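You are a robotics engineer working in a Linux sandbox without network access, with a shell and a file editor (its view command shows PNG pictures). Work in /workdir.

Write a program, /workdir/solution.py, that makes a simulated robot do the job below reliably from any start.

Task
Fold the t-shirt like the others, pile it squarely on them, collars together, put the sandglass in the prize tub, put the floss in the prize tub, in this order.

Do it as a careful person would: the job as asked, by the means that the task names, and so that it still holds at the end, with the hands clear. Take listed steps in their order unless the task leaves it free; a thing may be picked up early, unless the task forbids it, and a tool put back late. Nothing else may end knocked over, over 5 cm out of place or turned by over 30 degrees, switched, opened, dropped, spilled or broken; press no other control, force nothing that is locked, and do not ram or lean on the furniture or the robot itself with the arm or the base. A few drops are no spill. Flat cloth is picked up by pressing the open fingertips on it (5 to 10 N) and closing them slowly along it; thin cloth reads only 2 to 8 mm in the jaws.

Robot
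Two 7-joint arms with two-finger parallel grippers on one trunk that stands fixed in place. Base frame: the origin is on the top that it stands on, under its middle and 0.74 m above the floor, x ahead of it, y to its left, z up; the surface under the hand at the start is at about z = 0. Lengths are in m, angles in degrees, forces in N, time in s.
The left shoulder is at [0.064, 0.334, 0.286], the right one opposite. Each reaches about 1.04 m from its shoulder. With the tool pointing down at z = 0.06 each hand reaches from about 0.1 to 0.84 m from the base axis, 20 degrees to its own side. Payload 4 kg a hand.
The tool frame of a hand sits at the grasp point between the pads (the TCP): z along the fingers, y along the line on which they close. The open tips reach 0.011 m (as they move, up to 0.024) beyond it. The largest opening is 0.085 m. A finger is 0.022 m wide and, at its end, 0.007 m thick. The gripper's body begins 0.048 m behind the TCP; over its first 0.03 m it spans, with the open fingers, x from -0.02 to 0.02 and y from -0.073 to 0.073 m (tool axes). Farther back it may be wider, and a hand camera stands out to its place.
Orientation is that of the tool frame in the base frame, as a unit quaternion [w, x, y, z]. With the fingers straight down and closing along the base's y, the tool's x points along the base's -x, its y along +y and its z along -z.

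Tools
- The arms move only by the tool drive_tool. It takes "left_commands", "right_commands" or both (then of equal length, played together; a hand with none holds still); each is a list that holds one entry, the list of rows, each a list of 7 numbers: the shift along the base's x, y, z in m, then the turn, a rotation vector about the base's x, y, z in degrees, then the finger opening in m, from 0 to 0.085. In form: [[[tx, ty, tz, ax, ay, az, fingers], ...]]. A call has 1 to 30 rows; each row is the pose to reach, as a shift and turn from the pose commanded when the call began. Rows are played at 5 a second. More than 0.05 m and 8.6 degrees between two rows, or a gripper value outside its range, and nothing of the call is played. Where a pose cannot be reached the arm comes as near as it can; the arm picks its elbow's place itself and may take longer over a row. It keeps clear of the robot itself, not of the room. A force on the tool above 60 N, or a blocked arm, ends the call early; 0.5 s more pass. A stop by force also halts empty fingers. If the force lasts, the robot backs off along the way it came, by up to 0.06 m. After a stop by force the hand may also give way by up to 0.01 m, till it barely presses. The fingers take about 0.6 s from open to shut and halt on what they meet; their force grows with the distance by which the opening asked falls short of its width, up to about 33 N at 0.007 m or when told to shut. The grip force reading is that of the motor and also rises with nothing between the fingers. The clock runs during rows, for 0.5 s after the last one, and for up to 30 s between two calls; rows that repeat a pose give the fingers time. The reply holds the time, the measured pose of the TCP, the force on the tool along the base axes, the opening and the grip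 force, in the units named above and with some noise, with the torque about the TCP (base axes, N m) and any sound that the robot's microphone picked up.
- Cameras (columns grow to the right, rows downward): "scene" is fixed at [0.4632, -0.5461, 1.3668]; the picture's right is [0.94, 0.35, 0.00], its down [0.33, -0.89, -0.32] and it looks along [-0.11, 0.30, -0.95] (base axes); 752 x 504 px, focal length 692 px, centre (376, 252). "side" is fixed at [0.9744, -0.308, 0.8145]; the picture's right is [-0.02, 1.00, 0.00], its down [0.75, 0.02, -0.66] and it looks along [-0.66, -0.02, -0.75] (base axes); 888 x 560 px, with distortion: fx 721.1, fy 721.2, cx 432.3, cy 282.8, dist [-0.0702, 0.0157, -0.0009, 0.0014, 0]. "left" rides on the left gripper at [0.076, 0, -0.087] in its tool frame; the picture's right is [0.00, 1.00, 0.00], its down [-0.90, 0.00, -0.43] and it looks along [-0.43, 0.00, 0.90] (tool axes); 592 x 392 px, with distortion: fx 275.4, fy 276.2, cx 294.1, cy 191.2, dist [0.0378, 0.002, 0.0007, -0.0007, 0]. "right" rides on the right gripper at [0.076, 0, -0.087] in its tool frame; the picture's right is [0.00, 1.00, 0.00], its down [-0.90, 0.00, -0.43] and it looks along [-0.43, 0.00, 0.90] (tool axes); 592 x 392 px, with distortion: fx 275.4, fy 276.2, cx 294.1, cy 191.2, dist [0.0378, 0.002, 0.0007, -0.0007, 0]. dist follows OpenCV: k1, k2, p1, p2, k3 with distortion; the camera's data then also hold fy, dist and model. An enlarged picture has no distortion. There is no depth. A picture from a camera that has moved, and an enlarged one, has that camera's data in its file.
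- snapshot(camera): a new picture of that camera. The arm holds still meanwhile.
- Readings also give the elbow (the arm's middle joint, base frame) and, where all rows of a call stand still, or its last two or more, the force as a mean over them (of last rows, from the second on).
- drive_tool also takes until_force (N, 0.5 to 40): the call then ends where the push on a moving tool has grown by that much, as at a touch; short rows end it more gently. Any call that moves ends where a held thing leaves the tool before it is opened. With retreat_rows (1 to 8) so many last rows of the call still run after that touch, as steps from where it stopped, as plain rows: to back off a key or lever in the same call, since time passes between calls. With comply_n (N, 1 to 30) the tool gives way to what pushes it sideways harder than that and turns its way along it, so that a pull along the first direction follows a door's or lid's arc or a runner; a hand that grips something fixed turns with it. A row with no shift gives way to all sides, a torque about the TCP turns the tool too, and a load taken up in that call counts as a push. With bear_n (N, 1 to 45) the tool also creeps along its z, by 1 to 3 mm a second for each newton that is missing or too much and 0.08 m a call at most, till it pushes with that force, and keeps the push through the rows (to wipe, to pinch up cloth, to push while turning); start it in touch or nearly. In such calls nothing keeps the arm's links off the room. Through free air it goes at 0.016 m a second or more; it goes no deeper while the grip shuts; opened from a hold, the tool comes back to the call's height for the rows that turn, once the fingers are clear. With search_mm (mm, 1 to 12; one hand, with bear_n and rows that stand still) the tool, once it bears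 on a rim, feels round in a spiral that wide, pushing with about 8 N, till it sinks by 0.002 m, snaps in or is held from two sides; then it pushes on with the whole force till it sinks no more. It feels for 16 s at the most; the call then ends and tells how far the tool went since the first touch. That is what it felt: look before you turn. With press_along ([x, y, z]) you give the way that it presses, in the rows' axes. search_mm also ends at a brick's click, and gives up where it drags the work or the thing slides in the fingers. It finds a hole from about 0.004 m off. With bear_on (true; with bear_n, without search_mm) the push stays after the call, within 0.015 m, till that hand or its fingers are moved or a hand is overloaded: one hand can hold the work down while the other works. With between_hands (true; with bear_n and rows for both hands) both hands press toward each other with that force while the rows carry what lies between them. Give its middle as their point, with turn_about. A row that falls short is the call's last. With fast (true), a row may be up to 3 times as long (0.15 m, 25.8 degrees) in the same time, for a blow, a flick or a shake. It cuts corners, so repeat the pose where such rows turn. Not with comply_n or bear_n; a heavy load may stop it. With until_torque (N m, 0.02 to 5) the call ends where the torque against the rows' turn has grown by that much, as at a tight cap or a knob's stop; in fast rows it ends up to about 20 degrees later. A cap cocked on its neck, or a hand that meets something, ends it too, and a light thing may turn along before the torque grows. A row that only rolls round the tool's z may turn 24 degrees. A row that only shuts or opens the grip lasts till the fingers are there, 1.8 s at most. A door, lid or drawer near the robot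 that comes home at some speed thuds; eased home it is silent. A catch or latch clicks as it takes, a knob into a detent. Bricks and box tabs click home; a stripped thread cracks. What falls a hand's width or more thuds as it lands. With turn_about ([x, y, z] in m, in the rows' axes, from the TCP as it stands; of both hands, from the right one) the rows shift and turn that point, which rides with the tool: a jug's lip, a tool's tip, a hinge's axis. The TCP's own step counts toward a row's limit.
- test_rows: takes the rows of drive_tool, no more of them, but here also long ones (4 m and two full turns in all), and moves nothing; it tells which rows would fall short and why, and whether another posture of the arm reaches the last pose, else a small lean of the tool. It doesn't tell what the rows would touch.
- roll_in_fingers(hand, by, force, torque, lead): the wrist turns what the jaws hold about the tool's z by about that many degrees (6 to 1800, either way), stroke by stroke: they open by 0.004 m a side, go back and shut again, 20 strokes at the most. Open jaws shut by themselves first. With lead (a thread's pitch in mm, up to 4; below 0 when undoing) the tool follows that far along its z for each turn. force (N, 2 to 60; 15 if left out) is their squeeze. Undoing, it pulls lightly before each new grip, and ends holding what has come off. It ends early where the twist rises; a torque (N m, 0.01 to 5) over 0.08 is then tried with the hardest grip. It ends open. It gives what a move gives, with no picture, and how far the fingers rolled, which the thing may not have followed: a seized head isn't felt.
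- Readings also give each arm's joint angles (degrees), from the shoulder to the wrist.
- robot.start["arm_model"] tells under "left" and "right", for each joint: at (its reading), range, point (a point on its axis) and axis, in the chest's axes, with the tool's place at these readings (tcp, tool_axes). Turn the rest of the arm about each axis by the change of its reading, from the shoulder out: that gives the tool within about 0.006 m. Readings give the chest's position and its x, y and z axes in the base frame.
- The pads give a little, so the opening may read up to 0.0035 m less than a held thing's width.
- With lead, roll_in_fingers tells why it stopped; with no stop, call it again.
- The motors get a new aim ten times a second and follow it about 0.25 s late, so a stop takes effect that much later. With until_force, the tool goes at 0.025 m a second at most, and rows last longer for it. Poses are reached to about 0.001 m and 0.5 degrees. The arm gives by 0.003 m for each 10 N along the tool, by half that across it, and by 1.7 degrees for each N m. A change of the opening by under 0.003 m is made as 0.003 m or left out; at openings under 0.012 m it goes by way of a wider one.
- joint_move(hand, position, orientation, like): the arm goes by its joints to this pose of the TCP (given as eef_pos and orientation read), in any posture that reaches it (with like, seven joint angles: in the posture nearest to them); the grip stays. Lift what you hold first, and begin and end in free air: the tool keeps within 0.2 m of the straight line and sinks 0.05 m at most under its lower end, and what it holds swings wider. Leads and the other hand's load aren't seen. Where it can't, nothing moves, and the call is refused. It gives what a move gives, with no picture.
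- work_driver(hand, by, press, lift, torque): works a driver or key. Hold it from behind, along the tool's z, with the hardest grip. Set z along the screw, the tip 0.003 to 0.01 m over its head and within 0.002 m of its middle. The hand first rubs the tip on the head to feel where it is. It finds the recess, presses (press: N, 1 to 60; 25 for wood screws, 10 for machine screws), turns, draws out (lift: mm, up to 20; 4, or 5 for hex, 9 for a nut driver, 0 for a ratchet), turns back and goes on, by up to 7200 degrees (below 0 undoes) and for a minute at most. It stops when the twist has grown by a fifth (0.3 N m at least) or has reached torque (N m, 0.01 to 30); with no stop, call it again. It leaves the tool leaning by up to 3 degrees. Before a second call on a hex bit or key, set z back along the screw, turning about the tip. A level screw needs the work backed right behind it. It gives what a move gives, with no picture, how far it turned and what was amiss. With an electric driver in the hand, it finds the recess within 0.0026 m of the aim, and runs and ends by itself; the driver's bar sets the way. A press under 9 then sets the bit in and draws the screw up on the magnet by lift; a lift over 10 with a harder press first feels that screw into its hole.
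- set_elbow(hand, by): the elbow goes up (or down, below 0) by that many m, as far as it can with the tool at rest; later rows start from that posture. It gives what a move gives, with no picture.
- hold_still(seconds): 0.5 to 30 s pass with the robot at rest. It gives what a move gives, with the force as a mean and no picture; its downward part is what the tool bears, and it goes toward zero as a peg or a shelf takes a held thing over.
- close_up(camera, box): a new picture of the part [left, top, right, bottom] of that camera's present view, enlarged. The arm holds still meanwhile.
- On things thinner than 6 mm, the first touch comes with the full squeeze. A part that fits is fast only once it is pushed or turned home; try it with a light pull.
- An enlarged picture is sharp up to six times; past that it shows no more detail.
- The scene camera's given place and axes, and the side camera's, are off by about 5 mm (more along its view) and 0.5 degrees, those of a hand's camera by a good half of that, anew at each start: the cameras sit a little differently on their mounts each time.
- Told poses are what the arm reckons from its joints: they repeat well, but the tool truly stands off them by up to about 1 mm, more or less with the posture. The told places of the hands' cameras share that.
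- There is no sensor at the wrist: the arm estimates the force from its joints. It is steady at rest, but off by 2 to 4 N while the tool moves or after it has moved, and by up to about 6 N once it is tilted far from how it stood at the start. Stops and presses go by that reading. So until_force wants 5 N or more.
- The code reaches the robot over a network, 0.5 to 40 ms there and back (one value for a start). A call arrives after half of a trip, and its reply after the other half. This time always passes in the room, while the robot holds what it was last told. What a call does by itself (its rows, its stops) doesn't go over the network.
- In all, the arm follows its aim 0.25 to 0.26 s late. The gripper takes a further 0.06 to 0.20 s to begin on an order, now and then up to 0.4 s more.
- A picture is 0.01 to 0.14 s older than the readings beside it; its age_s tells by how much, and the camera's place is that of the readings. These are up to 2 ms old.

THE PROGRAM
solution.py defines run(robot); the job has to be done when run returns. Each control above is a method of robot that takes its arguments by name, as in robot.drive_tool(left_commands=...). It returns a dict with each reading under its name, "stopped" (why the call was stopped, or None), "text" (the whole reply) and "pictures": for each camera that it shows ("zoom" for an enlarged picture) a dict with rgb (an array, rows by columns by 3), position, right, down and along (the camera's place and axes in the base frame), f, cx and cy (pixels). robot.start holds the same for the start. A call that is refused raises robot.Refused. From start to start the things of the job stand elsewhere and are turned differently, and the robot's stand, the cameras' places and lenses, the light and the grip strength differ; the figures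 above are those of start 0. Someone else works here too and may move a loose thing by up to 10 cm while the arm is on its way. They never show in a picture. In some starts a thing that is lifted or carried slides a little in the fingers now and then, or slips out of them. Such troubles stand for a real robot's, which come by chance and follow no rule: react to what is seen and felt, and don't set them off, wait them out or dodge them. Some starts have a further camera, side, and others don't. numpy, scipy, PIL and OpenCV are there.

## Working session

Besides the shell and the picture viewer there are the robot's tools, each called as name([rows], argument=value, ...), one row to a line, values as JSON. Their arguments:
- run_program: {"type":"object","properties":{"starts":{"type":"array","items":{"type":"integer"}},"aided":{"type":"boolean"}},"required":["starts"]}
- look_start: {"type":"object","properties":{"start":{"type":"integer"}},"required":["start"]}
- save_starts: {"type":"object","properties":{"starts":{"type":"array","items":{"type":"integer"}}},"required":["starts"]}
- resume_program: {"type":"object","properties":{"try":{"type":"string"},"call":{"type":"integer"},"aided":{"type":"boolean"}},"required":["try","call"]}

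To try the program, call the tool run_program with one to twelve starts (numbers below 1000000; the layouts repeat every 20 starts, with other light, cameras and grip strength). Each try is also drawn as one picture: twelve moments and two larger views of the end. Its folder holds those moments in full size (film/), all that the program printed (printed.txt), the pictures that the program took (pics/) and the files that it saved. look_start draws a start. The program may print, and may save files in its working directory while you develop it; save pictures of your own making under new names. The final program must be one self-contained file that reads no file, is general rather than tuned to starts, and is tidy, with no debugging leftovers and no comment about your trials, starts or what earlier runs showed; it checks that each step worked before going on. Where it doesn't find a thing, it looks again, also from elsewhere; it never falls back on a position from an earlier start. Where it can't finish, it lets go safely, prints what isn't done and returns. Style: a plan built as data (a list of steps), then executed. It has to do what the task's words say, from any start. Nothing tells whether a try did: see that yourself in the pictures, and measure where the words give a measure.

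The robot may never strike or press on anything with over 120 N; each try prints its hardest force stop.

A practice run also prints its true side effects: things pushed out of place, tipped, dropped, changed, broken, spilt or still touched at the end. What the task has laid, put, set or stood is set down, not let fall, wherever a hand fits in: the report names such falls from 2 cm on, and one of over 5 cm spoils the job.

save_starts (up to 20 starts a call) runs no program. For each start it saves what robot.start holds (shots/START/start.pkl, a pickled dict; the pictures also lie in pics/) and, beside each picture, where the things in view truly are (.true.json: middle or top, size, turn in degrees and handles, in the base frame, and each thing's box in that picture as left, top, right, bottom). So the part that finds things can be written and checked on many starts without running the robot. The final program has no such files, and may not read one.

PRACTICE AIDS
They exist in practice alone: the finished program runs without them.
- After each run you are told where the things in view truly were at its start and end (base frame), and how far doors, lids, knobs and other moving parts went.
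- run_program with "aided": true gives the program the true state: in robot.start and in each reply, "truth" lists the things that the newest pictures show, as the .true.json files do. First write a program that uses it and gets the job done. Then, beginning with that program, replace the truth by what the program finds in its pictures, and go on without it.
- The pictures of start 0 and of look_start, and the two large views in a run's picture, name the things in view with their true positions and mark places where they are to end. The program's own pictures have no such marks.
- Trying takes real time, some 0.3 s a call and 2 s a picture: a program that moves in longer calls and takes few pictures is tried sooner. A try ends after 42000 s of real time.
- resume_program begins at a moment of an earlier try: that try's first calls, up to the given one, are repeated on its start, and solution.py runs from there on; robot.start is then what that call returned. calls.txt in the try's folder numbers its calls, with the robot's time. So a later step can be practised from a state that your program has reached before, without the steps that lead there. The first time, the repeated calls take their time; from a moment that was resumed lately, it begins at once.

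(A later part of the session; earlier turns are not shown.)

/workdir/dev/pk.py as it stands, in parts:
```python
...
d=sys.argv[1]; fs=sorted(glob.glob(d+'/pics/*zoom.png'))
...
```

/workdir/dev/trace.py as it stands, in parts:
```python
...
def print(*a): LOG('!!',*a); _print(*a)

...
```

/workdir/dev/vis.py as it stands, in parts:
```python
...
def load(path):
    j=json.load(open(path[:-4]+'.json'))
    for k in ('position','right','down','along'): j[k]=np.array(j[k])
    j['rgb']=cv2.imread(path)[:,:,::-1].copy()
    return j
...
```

View /workdir/runs/018_start83/film.png

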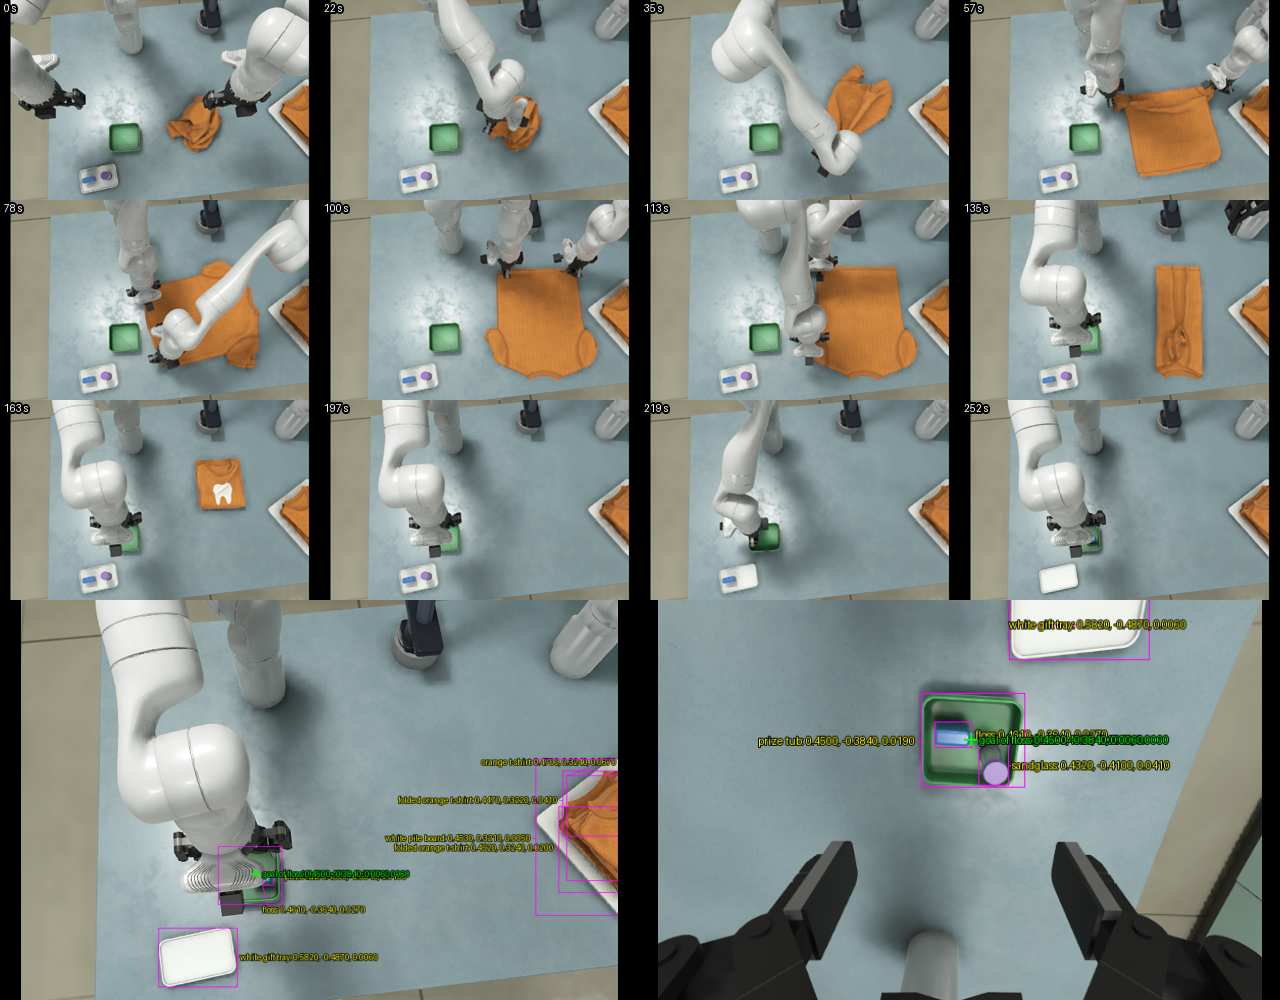

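```bash
cd /workdir && ls runs/017_start78 runs/017_start78/pics 2>/dev/null | head -20; ls v states | head -40; du -sh runs; grep -n "" runs/018_start99/log.txt | sed -n '60,125p' | cut -c1-420
```

```text
runs/017_start78:
calls.txt
film.png
log.txt
printed.txt
solution.py
states:
015_61_005_survey.npz
015_61_006_survey.npz
015_61_007_survey.npz
015_61_010_survey.npz
015_61_011_survey.npz
015_61_012_survey.npz
015_61_013_survey.npz
015_61_016_survey.npz
015_61_017_survey.npz
015_61_018_survey.npz
015_61_019_survey.npz
015_61_020_survey.npz
015_61_021_survey.npz
015_61_022_ready.npz
015_61_023_side.npz
015_61_024_strip.npz
015_61_026_packet.npz
015_61_027_piled.npz
015_62_005_survey.npz
015_62_006_survey.npz
015_62_007_survey.npz
015_62_008_survey.npz
015_62_009_survey.npz
015_62_010_survey.npz
015_62_011_survey.npz
015_62_013_survey.npz
015_62_014_survey.npz
015_62_015_survey.npz
015_62_018_survey.npz
015_62_019_survey.npz
015_62_021_survey.npz
015_62_023_survey.npz
015_62_024_survey.npz
015_62_025_survey.npz
015_62_026_survey.npz
015_62_028_survey.npz
015_62_029_survey.npz
015_62_030_survey.npz
015_62_031_survey.npz
93M	runs
60:  <repose None real 816 clk 86.3 None ('l', [0.3102, 0.0701, 0.5294], [-1.5, 0.4, -0.1], 0.0848, [65, 4, 12, 62, 9, 106, -50]) ('r', [0.4586, -0.3706, 0.2607], [0.7, -0.9, -1.2], 0.04, [11, 15, 22, 98, -6, 67, 12]) 
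61:  pic 7 left [0.367 0.071 0.63 ]
62:  <match (([0.514, 0.021], 160.696), 0.809, 0.0)
63:  state cover 0.809 stray 0.000 hem 0.006 flat False up False
64:  <match (([0.512, 0.022], 160.692), 0.994, 0.045)
65:  <match (([0.081, 0.027], 16.262), 0.935, 0.089)
66:  <match (([0.176, 0.29], -55.831), 0.931, 0.089)
67:>> try hem
68:>> lay_by_hem ['Cloth', ([0.512, 0.022], 160.692)]
69:  laying [0.487 0.03 ] 161 -> [0.42  0.259] 260 {'right': ([0.0, 0.139], 90), 'left': ([-0.0, -0.139], -90)}
70:  elbow left [-4.0, 47.9, -46.3, 76.4, 32.5, 74.2, 65.5] 92.3 -> [11.1, 40.7, -15.0, 77.0, 9.9, 68.2, 82.0] 94.1
71:  <ready_for True real 825 clk 94.1 None ('l', [0.5529, 0.1544, 0.1593], [-1.5, -0.6, -0.3], 0.038, [11, 41, -15, 77, 10, 68, 82]) ('r', [0.4626, -0.1088, 0.1596], [-0.4, -1.6, 0.0], 0.0367, [26, 31, 0, 93, -5, 59, 47]) 
72:>> pinch [{'right': ([0.442, -0.102], 251.105), 'left': ([0.533, 0.162], 71.105)}]
73:  <pinch None real 879 clk 97.5 None ('l', [0.5367, 0.1608, 0.0257], [0.1, -2.6, 7.7], 0.0036, [12, 49, -13, 89, 14, 48, 79]) ('r', [0.4453, -0.1019, 0.0258], [1.5, -1.9, 5.1], 0.0036, [27, 43, -1, 103, -5, 38, 47]) 
74:  <carry None real 1022 clk 104.6 None ('l', [0.2809, 0.2855, 0.0304], [-1.6, 0.7, -0.7], 0.0032, [9, 30, -1, 144, -3, 9, 3]) ('r', [0.5563, 0.2356, 0.0319], [-0.1, -0.7, -0.6], 0.0032, [43, 71, -20, 37, 22, 63, 113]) 
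75:  held [0.0032, 0.0032]
76:  <release None real 1054 clk 107.0 None ('l', [0.2869, 0.3201, 0.1509], [-0.8, 0.1, -1.8], 0.0245, [0, 6, -1, 136, 0, 41, 9]) ('r', [0.5618, 0.2694, 0.1509], [-0.4, -0.5, -0.5], 0.0245, [44, 62, -21, 38, 22, 62, 112]) 
77:  <lay_by_hem [[0.558, 0.235], [0.283, 0.284]] real 1054 clk 107.0 None ('l', [0.2869, 0.3201, 0.1509], [-0.8, 0.1, -1.8], 0.0245, [0, 6, -1, 136, 0, 41, 9]) ('r', [0.5618, 0.2694, 0.1509], [-0.4, -0.5, -0.5], 0.0245, [44, 62, -21, 38, 22, 62, 112]) 
78:  pic 8 left [0.386 0.076 0.63 ]
79:  <match (([0.421, 0.289], -97.847), 1.0, 0.0)
80:  state cover 1.000 stray 0.000 hem 0.005 flat True up True
81:>> try hem
82:>> lay_by_hem ['Cloth', ([0.421, 0.289], -97.847)]
83:  laying [0.419 0.265] 82 -> [ 0.195 -0.008] 15 {'left': ([0.0, 0.14], 90), 'right': ([-0.0, -0.14], 90)}
84:  travel right hand would fall short: row 6 (row 6: joint 4 at its end (1 is at the shoulder); short by 0.05 m and 1.0 degrees; no clear posture reaches the last pose from here; it does with the tool turned by [29.0, -3.0, 8.0] degrees about the base axes)
85:  SHORT None ['right hand out of reach, approached as far as the arm can: row 6 (row 6: joint 4 at its end (1 is at the shoulder); short by 0.05 m and 1.0 degrees)']
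86:>> repose ['right', [0.554, 0.268, 0.16, 172.717, 14.245, -6.861, 0.038]]
87:  <repose None real 1064 clk 116.8 None ('l', [0.2844, 0.3034, 0.1597], [-1.7, -0.7, -0.4], 0.0376, [-2, 6, -1, 133, -7, 46, 13]) ('r', [0.5461, 0.2192, 0.1667], [0.6, -0.1, -0.5], 0.0383, [55, 75, 33, 2, -18, 100, -58]) 
88:  travel right hand would fall short: row 1 (row 1: joint 4 at its end (1 is at the shoulder); short by 0.048 m and 1.0 degrees; no clear posture reaches the last pose from here; it does with the tool turned by [29.0, -3.0, 8.0] degrees about the base axes)
89:  SHORT None ['right hand out of reach, approached as far as the arm can: row 1 (row 1: joint 4 at its end (1 is at the shoulder); short by 0.048 m and 1.0 degrees)']
90:  <ready_for False real 1065 clk 118.4 None ('l', [0.2869, 0.3044, 0.1602], [-1.8, -0.6, -0.7], 0.0376, [-1, 6, -1, 132, -6, 46, 11]) ('r', [0.5457, 0.2212, 0.1653], [-0.2, -0.6, 1.1], 0.0383, [55, 75, 33, 1, -18, 100, -58]) 
91:  laying [0.419 0.265] 82 -> [0.226 0.005] 10 {'left': ([0.0, 0.14], 90), 'right': ([-0.0, -0.14], 270)}
92:  travel right hand would fall short: row 2, 3, 4, 5, 6, 7, 8, 9 (row 2: joint 4 at its end (1 is at the shoulder); short by 0.007 m and 16.0 degrees; no clear posture reaches the last pose from here; it does with the tool turned by [29.0, -3.0, 8.0] degrees about the base axes)
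93:  SHORT None ['right hand out of reach, approached as far as the arm can: row 2 (row 2: joint 4 at its end (1 is at the shoulder); short by 0.007 m and 20.0 degrees)']
94:>> repose ['right', [0.554, 0.268, 0.16, 352.717, 14.245, -6.861, 0.038]]
95:  <repose None real 1069 clk 120.9 None ('l', [0.2868, 0.3044, 0.1602], [-1.9, -0.6, -0.8], 0.0376, [-1, 6, -1, 132, -6, 46, 11]) ('r', [0.5446, 0.2247, 0.1638], [0.8, -0.3, -0.3], 0.0383, [56, 75, 38, 2, -23, 100, -38]) 
96:  travel right hand would fall short: row 1, 2, 3, 4, 5, 6, 7, 8 (row 1: joint 4 at its end (1 is at the shoulder); short by 0.003 m and 3.0 degrees; no clear posture reaches the last pose from here; it does with the tool turned by [29.0, -3.0, 8.0] degrees about the base axes)
97:  SHORT None ['right hand out of reach, approached as far as the arm can: row 1 (row 1: joint 4 at its end (1 is at the shoulder); short by 0.003 m and 4.0 degrees)']
98:  <ready_for False real 1072 clk 123.2 None ('l', [0.2859, 0.3044, 0.1608], [-0.3, -1.5, -0.9], 0.0376, [-1, 6, -1, 132, -6, 46, 11]) ('r', [0.5449, 0.2274, 0.163], [-0.3, -1.7, 0.2], 0.0383, [56, 75, 47, 2, -32, 99, -23]) 
99:  laying [0.419 0.265] 82 -> [ 0.194 -0.021] 20 {'left': ([0.0, 0.14], 90), 'right': ([-0.0, -0.14], 90)}
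100:  travel right hand would fall short: row 1, 2 (row 1: joint 4 at its end (1 is at the shoulder); short by 0.019 m and 15.0 degrees; no clear posture reaches the last pose from here; it does with the tool turned by [29.0, -3.0, 8.0] degrees about the base axes)
101:  SHORT None ['right hand out of reach, approached as far as the arm can: row 1 (row 1: joint 4 at its end (1 is at the shoulder); short by 0.018 m and 14.0 degrees)']
102:>> repose ['right', [0.554, 0.268, 0.16, 172.717, 14.245, -6.861, 0.038]]
103:  <repose None real 1074 clk 125.5 None ('l', [0.2854, 0.3044, 0.1604], [-0.2, -1.8, -2.0], 0.0376, [-1, 6, -1, 133, -6, 46, 12]) ('r', [0.5447, 0.2295, 0.163], [0.4, -1.2, -1.3], 0.0383, [56, 75, 48, 2, -32, 99, -26]) 
104:  travel right hand would fall short: row 1, 2 (row 1: joint 4 at its end (1 is at the shoulder); short by 0.018 m and 13.0 degrees; no clear posture reaches the last pose from here; it does with the tool turned by [29.0, -3.0, 8.0] degrees about the base axes)
105:  SHORT None ['right hand out of reach, approached as far as the arm can: row 1 (row 1: joint 4 at its end (1 is at the shoulder); short by 0.018 m and 13.0 degrees)']
106:  <ready_for False real 1076 clk 127.8 None ('l', [0.2853, 0.3043, 0.1593], [-0.6, -1.2, -1.4], 0.0376, [-1, 6, -1, 133, -6, 46, 12]) ('r', [0.5439, 0.2318, 0.162], [0.1, -1.6, -1.1], 0.0383, [56, 75, 48, 2, -32, 99, -29]) 
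107:  laying [0.419 0.265] 82 -> [0.271 0.045] 0 {'left': ([0.0, 0.14], 90), 'right': ([-0.0, -0.14], 270)}
108:  travel right hand would fall short: row 1, 2, 3, 4, 5, 6, 7, 8 (row 1: joint 4 at its end (1 is at the shoulder); short by 0.003 m and 3.0 degrees; no clear posture reaches the last pose from here; it does with the tool turned by [29.0, -3.0, 8.0] degrees about the base axes)
109:  SHORT None ['right hand out of reach, approached as far as the arm can: row 1 (row 1: joint 4 at its end (1 is at the shoulder); short by 0.003 m and 4.0 degrees)']
110:>> repose ['right', [0.554, 0.268, 0.16, 352.717, 14.245, -6.861, 0.038]]
111:  <repose None real 1079 clk 130.1 None ('l', [0.2854, 0.3043, 0.1593], [-0.6, -1.2, -1.4], 0.0376, [-1, 6, -1, 133, -6, 46, 12]) ('r', [0.5444, 0.2332, 0.1608], [-0.9, -0.3, -2.2], 0.0383, [57, 75, 59, 2, -43, 99, -14]) 
112:  travel right hand would fall short: row 1, 2, 3, 4, 5, 6, 7 (row 1: joint 4 at its end (1 is at the shoulder); short by 0.004 m and 6.0 degrees; no clear posture reaches the last pose from here; it does with the tool turned by [29.0, -3.0, 8.0] degrees about the base axes)
113:  SHORT None ['right hand out of reach, approached as far as the arm can: row 1 (row 1: joint 4 at its end (1 is at the shoulder); short by 0.003 m and 4.0 degrees)']
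114:  <ready_for False real 1081 clk 132.1 None ('l', [0.285, 0.3043, 0.1597], [-0.9, -0.8, -1.7], 0.0376, [-1, 6, -1, 133, -6, 46, 12]) ('r', [0.5434, 0.2352, 0.1603], [1.0, -1.4, -1.0], 0.0383, [57, 75, 66, 2, -50, 99, 1]) 
115:  laying [0.419 0.265] 82 -> [0.42  0.259] 260 {'right': ([-0.0, 0.14], 90), 'left': ([-0.0, -0.14], -90)}
116:  travel left hand would fall short: row 10 (row 10: the arm would meet the other arm; short by 0.002 m and 19.0 degrees; another posture of the arm reaches the last pose)
117:>> repose ['left', [0.56, 0.267, 0.16, -7.283, -0.634, -4.96, 0.038]]
118:  <repose None real 1083 clk 132.1 None ('l', [0.285, 0.3043, 0.1597], [-0.9, -0.8, -1.7], 0.0376, [-1, 6, -1, 133, -6, 46, 12]) ('r', [0.5434, 0.2352, 0.1603], [1.0, -1.4, -1.0], 0.0383, [57, 75, 66, 2, -50, 99, 1]) 
119:  elbow right [57.0, 75.2, 65.8, 2.0, -50.1, 98.8, 0.8] 132.1 -> [57.0, 75.2, 65.8, 2.0, -50.1, 98.8, 0.8] 133.1
120:>> repose ['right', [0.283, 0.304, 0.16, 172.717, -0.634, -4.96, 0.038]]
121:  <repose None real 1084 clk 133.1 None ('l', [0.285, 0.3043, 0.1597], [-0.9, -0.8, -1.7], 0.0376, [-1, 6, -1, 133, -6, 46, 12]) ('r', [0.5434, 0.2351, 0.1604], [0.9, -1.6, -1.1], 0.0383, [57, 75, 66, 2, -50, 99, 1]) 
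122:  travel left hand would fall short: row 10 (row 10: the arm would meet the other arm; short by 0.001 m and 19.0 degrees; another posture of the arm reaches the last pose)
123:  <ready_for False real 1085 clk 133.1 None ('l', [0.285, 0.3043, 0.1597], [-0.9, -0.8, -1.7], 0.0376, [-1, 6, -1, 133, -6, 46, 12]) ('r', [0.5434, 0.2351, 0.1604], [0.9, -1.6, -1.1], 0.0383, [57, 75, 66, 2, -50, 99, 1]) 
124:  laying [0.419 0.265] 82 -> [ 0.405 -0.124] 100 {'right': ([-0.0, 0.14], 90), 'left': ([-0.0, -0.14], 90)}
125:  travel left hand would fall short: row 1, 2, 4 (row 1: the arm would meet the other arm; short by 0.033 m and 0.0 degrees; another posture of the arm reaches the last pose) right hand would fall short: row 1, 2 (row 1: the arm would meet the other arm; short by 0.021 m and 5.0 degrees; no clear posture reaches the last pose from here; 
```

```bash
cd /workdir && for d in runs/018_start*; do echo $d $(grep -o "real [0-9]* clk [0-9.]*" $d/log.txt | tail -1) $(stat -c %y $d/log.txt $d/film.png $d/solution.py | cut -c1-19); done; nproc; ls states | wc -l; ls states | sed 's/.*_//' | sort | uniq -c; ls v
```

```text
runs/018_start80 real 3877 clk 456.6 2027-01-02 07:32:18 1970-01-01 00:00:00 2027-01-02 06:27:40
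runs/018_start81 real 3969 clk 480.7 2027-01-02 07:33:50 1970-01-01 00:00:00 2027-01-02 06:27:40
runs/018_start82 real 4425 clk 455.2 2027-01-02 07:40:57 1970-01-01 00:00:00 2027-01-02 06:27:12
runs/018_start83 real 2050 clk 251.9 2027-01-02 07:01:50 1970-01-01 00:00:00 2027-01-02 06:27:39
runs/018_start84 real 4335 clk 593.1 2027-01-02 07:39:57 1970-01-01 00:00:00 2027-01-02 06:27:41
runs/018_start85 real 3990 clk 472.2 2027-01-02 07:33:43 1970-01-01 00:00:00 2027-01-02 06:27:12
runs/018_start86 real 4073 clk 466.5 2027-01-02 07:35:07 1970-01-01 00:00:00 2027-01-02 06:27:13
runs/018_start89 real 2019 clk 233.8 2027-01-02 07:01:21 1970-01-01 00:00:00 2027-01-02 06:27:40
runs/018_start90 real 4299 clk 456.5 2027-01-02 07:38:51 1970-01-01 00:00:00 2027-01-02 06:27:12
runs/018_start93 real 4090 clk 470.6 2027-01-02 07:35:51 1970-01-01 00:00:00 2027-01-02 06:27:39
runs/018_start97 real 3292 clk 462.8 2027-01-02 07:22:04 1970-01-01 00:00:00 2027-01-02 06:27:11
runs/018_start99 real 3866 clk 469.7 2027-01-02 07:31:39 1970-01-01 00:00:00 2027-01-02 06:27:13
2
377
     36 ends.npz
     42 hem.npz
      9 packet.npz
      8 piled.npz
      9 ready.npz
      9 side.npz
     51 sleeves.npz
     11 strip.npz
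    155 survey.npz
     47 tip.npz
a.png
m.png
o.png
sc0.png
sc1.png
sc2.png
sc3.png
z1.png
z2.png
z3.png
z4.png
```

```bash
cd /workdir && for d in runs/018_start*; do echo == $d; grep -A12 ">> fold_half" $d/log.txt | grep -E "fold_over \[|<pinch|<carry|<match|held" | cut -c1-260; grep "neat" $d/log.txt; done | head -150
```

```text
== runs/018_start80
  <match (([0.201, 0.002], -3.351), 1.0, 0.0)
>> fold_over [{'left': [0.423, 0.065], 'right': [0.42, -0.065]}, {'left': [-0.014, 0.065], 'right': [-0.01, -0.065]}, {'left': 270.0, 'right': 90.0}, 180, 0.038]
  <pinch None real 1811 clk 198.6 None ('l', [0.6046, 0.0421, 0.0269], [1.1, 0.1, 7.3], 0.004, [31, 61, 10, 60, -12, 65, -107]) ('r', [0.5936, -0.085, 0.028], [1.2, -1.2, 5.2], 0.0019, [32, 58, 17, 68, -19, 62, -105]) 
  <carry None real 1879 clk 202.6 None ('l', [0.215, 0.0679, 0.0379], [1.9, -0.9, 2.2], 0.004, [64, 30, 7, 133, -13, 17, -132]) ('r', [0.2122, -0.0649, 0.0385], [0.2, -1.2, 0.6], 0.0019, [69, 31, 13, 133, -21, 18, -131]) 
  held [0.004, 0.0019]
  neat a -0.107 0.109 b -0.094 0.093 edges -0.093 0.092 tooth 0.0046 0.052 0.006
== runs/018_start81
  <match (([0.187, 0.012], 2.199), 0.999, 0.001)
>> fold_over [{'left': [0.423, 0.065], 'right': [0.417, -0.065]}, {'left': [-0.01, 0.065], 'right': [-0.01, -0.065]}, {'left': 270.0, 'right': 90.0}, 180, 0.038]
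  <pinch None real 2454 clk 265.9 None ('l', [0.5852, 0.092, 0.0264], [0.5, 0.0, 5.2], 0.0032, [36, 57, 26, 72, -27, 61, -97]) ('r', [0.5835, -0.0369, 0.0279], [-0.6, -1.8, 8.4], 0.0028, [36, 59, 18, 64, -19, 64, -104]) 
  <carry None real 2542 clk 269.9 None ('l', [0.1991, 0.0781, 0.0383], [-0.1, 0.6, 1.3], 0.0032, [75, 30, 19, 136, -32, 18, -120]) ('r', [0.2048, -0.0532, 0.0381], [1.3, -0.2, 2.1], 0.0028, [72, 31, 13, 132, -22, 19, -127]) 
  held [0.0032, 0.0028]
  neat a -0.107 0.108 b -0.116 0.092 edges -0.108 0.092 tooth 0.0051 0.054 -0.015
== runs/018_start82
  <match (([0.209, 0.014], -11.893), 1.0, 0.002)
>> fold_over [{'left': [0.422, 0.065], 'right': [0.415, -0.065]}, {'left': [-0.015, 0.065], 'right': [-0.01, -0.065]}, {'left': 270.0, 'right': 90.0}, 180, 0.038]
  <pinch None real 1780 clk 158.9 None ('l', [0.6134, -0.005, 0.027], [-1.7, -0.7, 7.2], 0.0032, [34, 66, 12, 48, -13, 72, -102]) ('r', [0.5795, -0.1294, 0.0262], [0.1, -0.1, 6.5], 0.0032, [29, 54, 18, 77, -21, 56, -107]) 
  <carry None real 1857 clk 162.9 None ('l', [0.2323, 0.077, 0.0374], [0.5, -1.0, 2.2], 0.0032, [63, 31, 9, 133, -14, 18, -120]) ('r', [0.2103, -0.0528, 0.0382], [1.2, 0.5, 0.1], 0.0027, [72, 31, 14, 131, -23, 20, -140]) 
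  held [0.0032, 0.0027]
  neat a -0.105 0.108 b -0.123 0.108 edges -0.116 0.097 tooth 0.0046 0.040 -0.014
== runs/018_start83
  <match (([0.203, 0.014], -9.138), 0.995, 0.0)
>> fold_over [{'left': [0.424, 0.065], 'right': [0.418, -0.065]}, {'left': [-0.013, 0.065], 'right': [-0.009, -0.065]}, {'left': 270.0, 'right': 90.0}, 180, 0.038]
  <pinch None real 1487 clk 142.9 None ('l', [0.6095, 0.0134, 0.0278], [2.9, -2.6, 6.9], 0.0037, [37, 64, 21, 53, -22, 70, -99]) ('r', [0.5833, -0.1123, 0.0268], [2.7, -1.9, 6.1], 0.0031, [28, 55, 14, 74, -17, 57, -109]) 
  <carry None real 1594 clk 146.9 None ('l', [0.225, 0.0779, 0.0381], [2.5, -2.7, 2.8], 0.0037, [68, 31, 15, 133, -24, 18, -113]) ('r', [0.207, -0.0532, 0.0378], [2.5, 0.0, 2.1], 0.0031, [70, 31, 11, 131, -18, 20, -142]) 
  held [0.0037, 0.0031]
  neat a -0.105 0.106 b -0.091 0.091 edges -0.089 0.090 tooth 0.0048 0.048 0.002
  neat a -0.107 0.110 b -0.098 0.087 edges -0.095 0.085 tooth 0.0045 0.042 -0.003
== runs/018_start84
  <match (([0.158, 0.019], -17.135), 1.0, 0.0)
>> fold_over [{'left': [0.424, 0.065], 'right': [0.417, -0.065]}, {'left': [-0.014, 0.065], 'right': [-0.01, -0.065]}, {'left': 270.0, 'right': 90.0}, 180, 0.038]
  <pinch None real 1468 clk 147.8 None ('l', [0.5609, -0.0385, 0.028], [2.1, -1.1, 6.0], 0.0023, [42, 62, 18, 58, -19, 67, -98]) ('r', [0.5155, -0.1582, 0.0283], [1.3, -0.7, 9.1], 0.0023, [27, 47, 14, 94, -18, 46, -111]) 
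  <carry None real 1557 clk 151.8 None ('l', [0.1875, 0.0799, 0.0369], [1.5, 0.1, 0.5], 0.002, [71, 30, 11, 137, -22, 15, -113]) ('r', [0.1523, -0.0479, 0.0382], [1.3, 2.1, 0.5], 0.0023, [77, 30, 8, 134, -14, 17, -151]) 
  held [0.002, 0.0023]
  <match (([0.158, 0.026], -22.514), 0.986, 0.0)
>> fold_over [{'left': [0.417, 0.065], 'right': [0.409, -0.065]}, {'left': [-0.011, 0.065], 'right': [-0.011, -0.065]}, {'left': 270.0, 'right': 90.0}, 180, 0.038]
  <pinch None real 3903 clk 434.2 None ('l', [0.5461, -0.0651, 0.0278], [-0.7, 0.5, 8.3], 0.0043, [48, 64, 25, 56, -26, 70, -92]) ('r', [0.4897, -0.1806, 0.0282], [0.7, 0.7, 9.3], 0.0041, [27, 44, 17, 100, -22, 43, -110]) 
  <carry None real 3961 clk 438.2 None ('l', [0.1966, 0.0812, 0.0386], [0.7, -0.4, 6.0], 0.0041, [75, 30, 17, 137, -30, 16, -98]) ('r', [0.1463, -0.0409, 0.0384], [2.0, 1.0, 3.2], 0.0035, [80, 30, 9, 134, -16, 17, -149]) 
  held [0.0041, 0.0035]
  neat a -0.109 0.110 b -0.094 0.107 edges -0.090 0.094 tooth 0.0047 0.056 0.007
  neat a -0.106 0.106 b -0.090 0.090 edges -0.089 0.088 tooth 0.0053 0.046 0.003
  neat a -0.107 0.107 b -0.092 0.091 edges -0.090 0.089 tooth 0.0055 0.046 0.001
  neat a -0.118 0.102 b -0.088 0.101 edges -0.086 0.098 tooth 0.0056 0.036 0.010
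== runs/018_start85
  <match (([0.196, 0.01], -1.771), 0.976, 0.0)
>> fold_over [{'left': [0.42, 0.065], 'right': [0.424, -0.065]}, {'left': [-0.013, 0.065], 'right': [-0.002, -0.065]}, {'left': 270.0, 'right': 90.0}, 180, 0.038]
  <pinch None real 1752 clk 158.5 None ('l', [0.5954, 0.0628, 0.028], [1.7, -1.1, 6.9], 0.0036, [38, 60, 27, 66, -28, 65, -97]) ('r', [0.5959, -0.0658, 0.0266], [-0.4, 0.3, 7.3], 0.0029, [34, 59, 19, 66, -21, 63, -104]) 
  <carry None real 1819 clk 162.4 None ('l', [0.21, 0.076, 0.0389], [1.8, -1.4, 2.3], 0.0032, [74, 31, 20, 135, -32, 19, -114]) ('r', [0.2155, -0.0555, 0.0379], [2.0, 0.9, 1.2], 0.0029, [72, 32, 15, 131, -23, 20, -128]) 
  held [0.0032, 0.0029]
  <match (([0.192, 0.001], -2.699), 1.0, 0.0)
>> fold_over [{'left': [0.427, 0.065], 'right': [0.427, -0.065]}, {'left': [-0.012, 0.065], 'right': [-0.011, -0.065]}, {'left': 270.0, 'right': 90.0}, 180, 0.038]
  <pinch None real 3209 clk 361.7 None ('l', [0.5983, 0.0467, 0.0273], [2.2, -2.0, 5.5], 0.002, [34, 60, 17, 62, -19, 65, -103]) ('r', [0.5939, -0.0818, 0.027], [2.0, 0.3, 8.4], 0.0029, [32, 58, 17, 68, -18, 61, -105]) 
  <carry None real 3280 clk 365.7 None ('l', [0.2071, 0.0662, 0.0391], [0.2, -1.4, 0.6], 0.002, [70, 30, 13, 133, -21, 18, -127]) ('r', [0.2011, -0.0655, 0.0376], [1.9, 2.5, 1.7], 0.0023, [71, 30, 12, 134, -20, 18, -134]) 
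  held [0.002, 0.0023]
  neat a -0.109 0.111 b -0.102 0.094 edges -0.095 0.093 tooth 0.0048 0.057 -0.002
== runs/018_start86
  <match (([0.185, -0.016], -4.707), 0.992, 0.0)
>> fold_over [{'left': [0.422, 0.065], 'right': [0.401, -0.065]}, {'left': [-0.01, 0.065], 'right': [-0.01, -0.065]}, {'left': 270.0, 'right': 90.0}, 180, 0.038]
  <pinch None real 2897 clk 308.1 None ('l', [0.5896, 0.0157, 0.0276], [1.0, -1.4, 7.9], 0.0033, [34, 61, 11, 60, -12, 65, -108]) ('r', [0.557, -0.1112, 0.028], [3.1, -2.0, 6.6], 0.0048, [31, 52, 17, 80, -19, 54, -103]) 
  <carry None real 2973 clk 312.1 None ('l', [0.2041, 0.0491, 0.0382], [1.6, -1.5, 4.2], 0.0033, [69, 31, 8, 131, -14, 19, -134]) ('r', [0.1953, -0.0824, 0.039], [0.3, -1.2, 1.3], 0.0045, [70, 29, 12, 137, -22, 16, -133]) 
  held [0.0033, 0.0045]
  neat a -0.108 0.110 b -0.111 0.095 edges -0.101 0.092 tooth 0.0048 0.053 -0.000
== runs/018_start89
  <match (([0.159, -0.0], -16.974), 0.999, 0.0)
>> fold_over [{'left': [0.423, 0.065], 'right': [0.418, -0.065]}, {'left': [-0.011, 0.065], 'right': [-0.01, -0.065]}, {'left': 270.0, 'right': 90.0}, 180, 0.038]
  <pinch None real 1436 clk 140.9 None ('l', [0.5608, -0.0559, 0.0275], [0.4, -3.3, 6.1], 0.0031, [46, 64, 26, 54, -26, 71, -96]) ('r', [0.5189, -0.1768, 0.0276], [1.7, 0.0, 6.6], 0.0035, [27, 47, 17, 94, -21, 47, -106]) 
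  <carry None real 1543 clk 144.8 None ('l', [0.1912, 0.0587, 0.0382], [0.8, -3.2, 4.6], 0.0031, [79, 31, 19, 134, -30, 19, -107]) ('r', [0.1535, -0.0671, 0.039], [1.7, 2.3, 1.2], 0.0035, [76, 29, 9, 137, -18, 15, -146]) 
  held [0.0031, 0.0035]
  neat a -0.105 0.107 b -0.090 0.093 edges -0.089 0.090 tooth 0.0056 0.038 0.003
  neat a -0.121 0.103 b -0.093 0.093 edges -0.091 0.090 tooth 0.0057 0.030 0.004
== runs/018_start90
  <match (([0.162, 0.002], -4.26), 0.991, 0.0)
>> fold_over [{'left': [0.413, 0.065], 'right': [0.422, -0.065]}, {'left': [-0.012, 0.065], 'right': [-0.008, -0.065]}, {'left': 270.0, 'right': 90.0}, 180, 0.038]
  <pinch None real 2698 clk 247.1 None ('l', [0.5572, 0.0363, 0.0279], [2.5, -2.8, 7.6], 0.0048, [39, 56, 20, 72, -22, 59, -100]) ('r', [0.5556, -0.0913, 0.0268], [-2.1, -1.7, 7.2], 0.0029, [34, 53, 18, 79, -21, 55, -103]) 
  <carry None real 2775 clk 251.0 None ('l', [0.1792, 0.0668, 0.0379], [1.2, -1.8, 3.1], 0.0045, [76, 30, 14, 136, -26, 17, -125]) ('r', [0.1737, -0.066, 0.0387], [-0.3, 1.4, 2.2], 0.0029, [76, 30, 13, 136, -24, 17, -136]) 
  held [0.0045, 0.0029]
  neat a -0.105 0.107 b -0.102 0.096 edges -0.098 0.093 tooth 0.0052 0.050 -0.001
  neat a -0.109 0.105 b -0.090 0.115 edges -0.086 0.109 tooth 0.0055 0.044 0.017
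== runs/018_start93
  <match (([0.193, 0.012], -8.877), 1.0, 0.0)
>> fold_over [{'left': [0.421, 0.065], 'right': [0.426, -0.065]}, {'left': [-0.018, 0.065], 'right': [-0.009, -0.065]}, {'left': 270.0, 'right': 90.0}, 180, 0.038]
  <pinch None real 2167 clk 212.7 None ('l', [0.5969, 0.0143, 0.0273], [1.3, -0.4, 5.7], 0.0016, [32, 62, 8, 57, -9, 67, -106]) ('r', [0.5823, -0.1137, 0.0275], [0.1, -1.6, 6.0], 0.0032, [30, 55, 17, 75, -20, 57, -106]) 
  <carry None real 2229 clk 216.6 None ('l', [0.2103, 0.0763, 0.038], [0.5, -0.9, 2.3], 0.0016, [64, 30, 6, 134, -10, 16, -130]) ('r', [0.1981, -0.0548, 0.0383], [-0.2, 0.6, 0.2], 0.0029, [72, 31, 13, 132, -22, 19, -140]) 
  held [0.0016, 0.0029]
== runs/018_start97
== runs/018_start99
```

```bash
cd /workdir && for d in runs/018_start*; do echo == $d; awk '/>> fold_side|>> fold_half|>> pile_up|>> check_pile/{w=$2; f=1} f&&/<match/{print w, $0; f=0} /neat|  pile Pile/{print}' $d/log.txt | cut -c1-200; done; python3 -c "
import numpy as np,glob
f=sorted(glob.glob('states/*packet*'))[0]; d=np.load(f); print({k:(d[k].shape,d[k].dtype) for k in d})"; cat dev/states.py dev/ov.py dev/pk.py
```

```text
== runs/018_start80
  pile Pile(frame=Frame(origin=array([0.44583487, 0.37393204]), angle=np.float64(31.373014450073242)), length=0.2175000457763672, width=0.17986700439453124, top=np.float64(0.0472))
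fold_side   <match (([0.198, 0.0], 1.616), 1.0, 0.0)
fold_side   <match (([0.198, 0.002], 1.534), 1.0, 0.0)
fold_half   <match (([0.201, 0.002], -3.351), 1.0, 0.0)
  pile Pile(frame=Frame(origin=array([0.44558926, 0.37389194]), angle=np.float64(31.373029708862305)), length=0.218024658203125, width=0.18001441955566405, top=np.float64(0.0472))
pile_up   <match (([0.176, 0.004], -2.053), 1.0, 0.0)
  neat a -0.107 0.109 b -0.094 0.093 edges -0.093 0.092 tooth 0.0046 0.052 0.006
== runs/018_start81
  pile Pile(frame=Frame(origin=array([0.53455713, 0.47448969]), angle=np.float64(1.2060539722442627)), length=0.21864361572265625, width=0.1813666534423828, top=np.float64(0.0473))
fold_side   <match (([0.186, 0.005], 6.538), 0.999, 0.0)
fold_side   <match (([0.185, 0.003], 7.433), 0.997, 0.0)
fold_half   <match (([0.187, 0.012], 2.199), 0.999, 0.001)
  pile Pile(frame=Frame(origin=array([0.53433813, 0.47518964]), angle=np.float64(1.771471619606018)), length=0.21924261474609374, width=0.18097105407714845, top=np.float64(0.0473))
pile_up   <match (([0.153, 0.019], 0.355), 1.0, 0.027)
  neat a -0.107 0.108 b -0.116 0.092 edges -0.108 0.092 tooth 0.0051 0.054 -0.015
== runs/018_start82
  pile Pile(frame=Frame(origin=array([0.52742798, 0.34445462]), angle=np.float64(12.528799057006836)), length=0.21774884033203126, width=0.17909849548339843, top=np.float64(0.0483))
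fold_side   <match (([0.202, 0.01], -6.497), 1.0, 0.0)
fold_side   <match (([0.201, 0.009], -6.92), 1.0, 0.0)
fold_half   <match (([0.209, 0.014], -11.893), 1.0, 0.002)
  pile Pile(frame=Frame(origin=array([0.52748401, 0.34395737]), angle=np.float64(12.136820793151855)), length=0.21737185668945314, width=0.1795111846923828, top=np.float64(0.0483))
pile_up   <match (([0.162, 0.019], -7.551), 0.997, 0.058)
  neat a -0.105 0.108 b -0.123 0.108 edges -0.116 0.097 tooth 0.0046 0.040 -0.014
== runs/018_start83
  pile Pile(frame=Frame(origin=array([0.4562699 , 0.32237311]), angle=np.float64(32.12498092651367)), length=0.2175098114013672, width=0.17913156127929689, top=np.float64(0.0487))
fold_side   <match (([0.202, 0.005], -6.734), 1.0, 0.0)
fold_side   <match (([0.202, 0.01], -6.859), 1.0, 0.0)
fold_half   <match (([0.203, 0.014], -9.138), 0.995, 0.0)
  pile Pile(frame=Frame(origin=array([0.45603885, 0.32228766]), angle=np.float64(32.07400894165039)), length=0.2179926300048828, width=0.17885614013671874, top=np.float64(0.0487))
pile_up   <match (([0.17, 0.012], -4.722), 0.997, 0.0)
  neat a -0.105 0.106 b -0.091 0.091 edges -0.089 0.090 tooth 0.0048 0.048 0.002
  neat a -0.107 0.110 b -0.098 0.087 edges -0.095 0.085 tooth 0.0045 0.042 -0.003
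== runs/018_start84
  pile Pile(frame=Frame(origin=array([0.43226971, 0.3257233 ]), angle=np.float64(-8.560874938964844)), length=0.21953926086425782, width=0.1807957763671875, top=np.float64(0.0473))
fold_side   <match (([0.152, 0.019], -14.448), 1.0, 0.0)
fold_side   <match (([0.152, 0.021], -14.676), 1.0, 0.0)
fold_half   <match (([0.158, 0.019], -17.135), 1.0, 0.0)
  pile Pile(frame=Frame(origin=array([0.4327926 , 0.32582489]), angle=np.float64(-8.595916748046875)), length=0.21910981750488281, width=0.18091822814941405, top=np.float64(0.0473))
pile_up   <match (([0.105, 0.032], -13.754), 0.996, 0.003)
  neat a -0.109 0.110 b -0.094 0.107 edges -0.090 0.094 tooth 0.0047 0.056 0.007
fold_side   <match (([0.158, 0.027], -17.979), 1.0, 0.0)
fold_side   <match (([0.157, 0.029], -17.982), 0.997, 0.0)
fold_half   <match (([0.158, 0.026], -22.514), 0.986, 0.0)
  pile Pile(frame=Frame(origin=array([0.43239801, 0.3256362 ]), angle=np.float64(-8.746162414550781)), length=0.2195120849609375, width=0.18081068420410157, top=np.float64(0.0473))
pile_up   <match (([0.106, 0.046], -18.302), 0.994, 0.0)
  neat a -0.106 0.106 b -0.090 0.090 edges -0.089 0.088 tooth 0.0053 0.046 0.003
  pile Pile(frame=Frame(origin=array([0.43275757, 0.32582288]), angle=np.float64(-8.695503234863281)), length=0.2188697052001953, width=0.18084715270996093, top=np.float64(0.0473))
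pile_up   <match (([0.109, 0.043], -17.949), 0.996, 0.0)
  neat a -0.107 0.107 b -0.092 0.091 edges -0.090 0.089 tooth 0.0055 0.046 0.001
  neat a -0.118 0.102 b -0.088 0.101 edges -0.086 0.098 tooth 0.0056 0.036 0.010
== runs/018_start85
  pile Pile(frame=Frame(origin=array([0.48147446, 0.4144259 ]), angle=np.float64(0.0)), length=0.22011956787109374, width=0.17991513061523437, top=np.float64(0.0477))
fold_side   <match (([0.19, 0.009], 1.448), 0.997, 0.0)
fold_side   <match (([0.189, 0.027], 0.886), 0.965, 0.0)
fold_half   <match (([0.196, 0.01], -1.771), 0.976, 0.0)
  pile Pile(frame=Frame(origin=array([0.48172552, 0.41393365]), angle=np.float64(-0.5968017578125)), length=0.21958372497558593, width=0.18065869140625, top=np.float64(0.0477))
pile_up   <match (([0.169, 0.011], -0.515), 0.879, 0.0)
fold_side   <match (([0.194, -0.001], 0.692), 1.0, 0.0)
fold_side   <match (([0.191, -0.005], 1.54), 1.0, 0.0)
fold_half   <match (([0.192, 0.001], -2.699), 1.0, 0.0)
  pile Pile(frame=Frame(origin=array([0.48123715, 0.41392847]), angle=np.float64(-0.6031036376953125)), length=0.21862626647949218, width=0.1806774139404297, top=np.float64(0.0477))
pile_up   <match (([0.156, 0.015], -8.303), 1.0, 0.0)
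  neat a -0.109 0.111 b -0.102 0.094 edges -0.095 0.093 tooth 0.0048 0.057 -0.002
== runs/018_start86
  pile Pile(frame=Frame(origin=array([0.50188364, 0.36682837]), angle=np.float64(-24.691551208496094)), length=0.21517034912109376, width=0.17752655029296874, top=np.float64(0.0483))
fold_side   <match (([0.181, -0.012], -3.868), 0.995, 0.0)
fold_side   <match (([0.181, -0.017], -2.223), 0.998, 0.0)
fold_half   <match (([0.185, -0.016], -4.707), 0.992, 0.0)
  pile Pile(frame=Frame(origin=array([0.50149719, 0.36654431]), angle=np.float64(-24.646766662597656)), length=0.21479458618164063, width=0.17734619140625, top=np.float64(0.0483))
pile_up   <match (([0.133, -0.01], -6.878), 0.992, 0.012)
  neat a -0.108 0.110 b -0.111 0.095 edges -0.101 0.092 tooth 0.0048 0.053 -0.000
== runs/018_start89
  pile Pile(frame=Frame(origin=array([0.4924892 , 0.29741199]), angle=np.float64(-7.399574279785156)), length=0.21592529296875, width=0.17776864624023436, top=np.float64(0.0511))
fold_side   <match (([0.158, -0.002], -15.006), 1.0, 0.0)
fold_side   <match (([0.158, -0.004], -13.826), 1.0, 0.0)
fold_half   <match (([0.159, -0.0], -16.974), 0.999, 0.0)
  pile Pile(frame=Frame(origin=array([0.49513794, 0.30204718]), angle=np.float64(-8.130165100097656)), length=0.21584519958496093, width=0.17846037292480468, top=np.float64(0.0511))
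pile_up   <match (([0.118, 0.017], -19.622), 0.997, 0.0)
  neat a -0.105 0.107 b -0.090 0.093 edges -0.089 0.090 tooth 0.0056 0.038 0.003
  neat a -0.121 0.103 b -0.093 0.093 edges -0.091 0.090 tooth 0.0057 0.030 0.004
== runs/018_start90
  pile Pile(frame=Frame(origin=array([0.48468594, 0.36743747]), angle=np.float64(-23.355567932128906)), length=0.216268310546875, width=0.17835148620605468, top=np.float64(0.0472))
fold_side   <match (([0.162, 0.003], -4.772), 1.0, 0.0)
fold_side   <match (([0.159, 0.002], -4.836), 0.999, 0.0)
fold_half   <match (([0.162, 0.002], -4.26), 0.991, 0.0)
  pile Pile(frame=Frame(origin=array([0.48477075, 0.36689423]), angle=np.float64(-23.11419677734375)), length=0.21649790954589843, width=0.17803543090820312, top=np.float64(0.0472))
pile_up   <match (([0.112, -0.0], -5.403), 0.999, 0.0)
  neat a -0.105 0.107 b -0.102 0.096 edges -0.098 0.093 tooth 0.0052 0.050 -0.001
  neat a -0.109 0.105 b -0.090 0.115 edges -0.086 0.109 tooth 0.0055 0.044 0.017
check_pile   <match (([0.606, 0.287], -116.196), 0.363, 0.0)
fold_side   <match (([0.169, 0.001], -5.056), 1.0, 0.0)
== runs/018_start93
  pile Pile(frame=Frame(origin=array([0.4197684 , 0.40557089]), angle=np.float64(32.124996185302734)), length=0.22139593505859376, width=0.18184609985351563, top=np.float64(0.047499999999999994))
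fold_side   <match (([0.187, 0.006], -2.062), 0.998, 0.0)
fold_side   <match (([0.184, 0.011], -2.677), 0.999, 0.0)
fold_half   <match (([0.193, 0.012], -8.877), 1.0, 0.0)
  pile Pile(frame=Frame(origin=array([0.42007556, 0.40559033]), angle=np.float64(31.5689640045166)), length=0.22084303283691406, width=0.1821761474609375, top=np.float64(0.047499999999999994))
pile_up   <match (([0.155, 0.008], -4.792), 0.885, 0.0)
== runs/018_start97
  pile Pile(frame=Frame(origin=array([0.49792218, 0.51595581]), angle=np.float64(16.97550392150879)), length=0.2199663543701172, width=0.1814459686279297, top=np.float64(0.047499999999999994))
== runs/018_start99
  pile Pile(frame=Frame(origin=array([0.5784928 , 0.42898755]), angle=np.float64(0.0)), length=0.21919467163085937, width=0.178158203125, top=np.float64(0.0496))
{'blob': ((850, 1500), dtype('bool')), 'rgb': ((425, 750, 3), dtype('uint8')), 'pile': ((6,), dtype('float64'))}
# builds the cloth states of runs into states/RUN_START_PIC_PREVIOUSACT.npz
import sys,glob,os,re,json; sys.path.insert(0,'/workdir/dev')
import numpy as np, cv2
exec(open('/workdir/dev/base.py').read()+open('/workdir/dev/see.py').read()+open('/workdir/dev/shirt.py').read())
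from vis import load
os.makedirs('/workdir/states',exist_ok=True)
for d in sys.argv[1:]:
    fs=sorted(glob.glob(d+'/pics/*zoom.png')); gain={}; run=[]; act='start'; pile=None; z=0.005; tried=None
    for l in open(d+'/log.txt'):
        if l.startswith('  pic'):
            n,h=int(l.split()[1]),l.split()[2]; c=load(fs[n-1])
            if h not in gain: gain[h]=110/table_colour(c['rgb'])
            c['rgb']=np.clip(c['rgb']*gain[h],0,255).astype(np.uint8); run.append((n,c))
        elif l.startswith('  pile'):
            v=[float(x) for x in re.findall(r'-?\d+\.\d+',l)]; pile=Pile(Frame(np.array(v[:2]),v[2]),*v[3:6]); run=[]
        elif l.startswith('  <survey'): run=[]; act='survey'; z=0.005
        elif l.startswith('>> try'): act=l.split()[2]; run=[]
        elif l.startswith('>> fold_side [-1'): act='ready'; run=[]
        elif l.startswith('>> fold_side [1'): act='side'; run=[]
        elif l.startswith('>> fold_half'): act='strip'; run=[]; z=0.01
        elif l.startswith('>> pile_up'): act='packet'; run=[]; z=0.015
        elif l.startswith('>> check_pile'): act='piled'; run=[]
        if run and (l.startswith('  <match') or act=='piled'):
            rgb,seen=top_view([c for _,c in run],pile.top+0.012 if act=='piled' else z)
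            b=blobs(orange(rgb)&seen&(pile.zone(0.15) if act=='piled' else ~pile.zone(0.01)),0.01)
            if b: np.savez_compressed('/workdir/states/%s_%s_%03d_%s.npz'%(d.split('/')[-1][:3],d.split('start')[-1],run[-1][0],act),blob=b[0],rgb=rgb[::2,::2],pile=np.r_[pile.frame.origin,pile.frame.angle,pile.length,pile.width,pile.top])
            run=[]
            if act=='piled': act='after'
import sys; sys.path.insert(0,'/workdir/dev')
from vis import *
from mont import mont
def ov(f,x0=0.1,x1=0.75,y0=-0.35,y1=0.35,z=0.004,res=0.001):
    c=load(f)
    o=ortho(c,z,x0,x1,y0,y1,res)[:,:,::-1].copy()
    g=o.copy()
    for x in np.arange(np.ceil(x0*10)/10,x1,0.1): r=int(round((x-x0)/res)); cv2.line(g,(0,r),(2000,r),(255,255,255),1); cv2.putText(o,'%.1f'%x,(0,r+12),0,0.4,(0,0,255))
    for y in np.arange(np.ceil(y0*10)/10,y1,0.1): r=int(round((y-y0)/res)); cv2.line(g,(r,0),(r,2000),(255,255,255),1); cv2.putText(o,'%.1f'%y,(r,o.shape[0]-6),0,0.4,(0,0,255))
    o=cv2.addWeighted(o,0.7,g,0.3,0)
    cv2.putText(o,f.replace('runs/','').replace('pics/','')[:-4],(40,14),0,0.45,(0,0,255))
    return o
if __name__=='__main__':
    box=[float(v) for v in sys.argv[3].split(',')]
    mont([ov(f,*box) for f in sys.argv[4:]],'/workdir/v/m.png',int(sys.argv[1]),int(sys.argv[2]))
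# usage: pk.py RUNDIR COLS WIDTH box n n n ...   (n = pic numbers of log.txt; a-b ranges)
import sys,glob; sys.path.insert(0,'/workdir/dev')
from ov import *
d=sys.argv[1]; fs=sorted(glob.glob(d+'/pics/*zoom.png'))
box=[float(v) for v in sys.argv[4].split(',')]
ns=[]
for a in sys.argv[5:]:
    if '-' in a: x,y=a.split('-'); ns+=range(int(x),int(y)+1)
    else: ns.append(int(a))
ims=[]
for n in ns:
    o=ov(fs[n-1],*box); cv2.putText(o,str(n),(10,60),0,1.5,(0,0,255),3); ims.append(o)
mont(ims,'/workdir/v/m.png',int(sys.argv[2]),int(sys.argv[3]))
```

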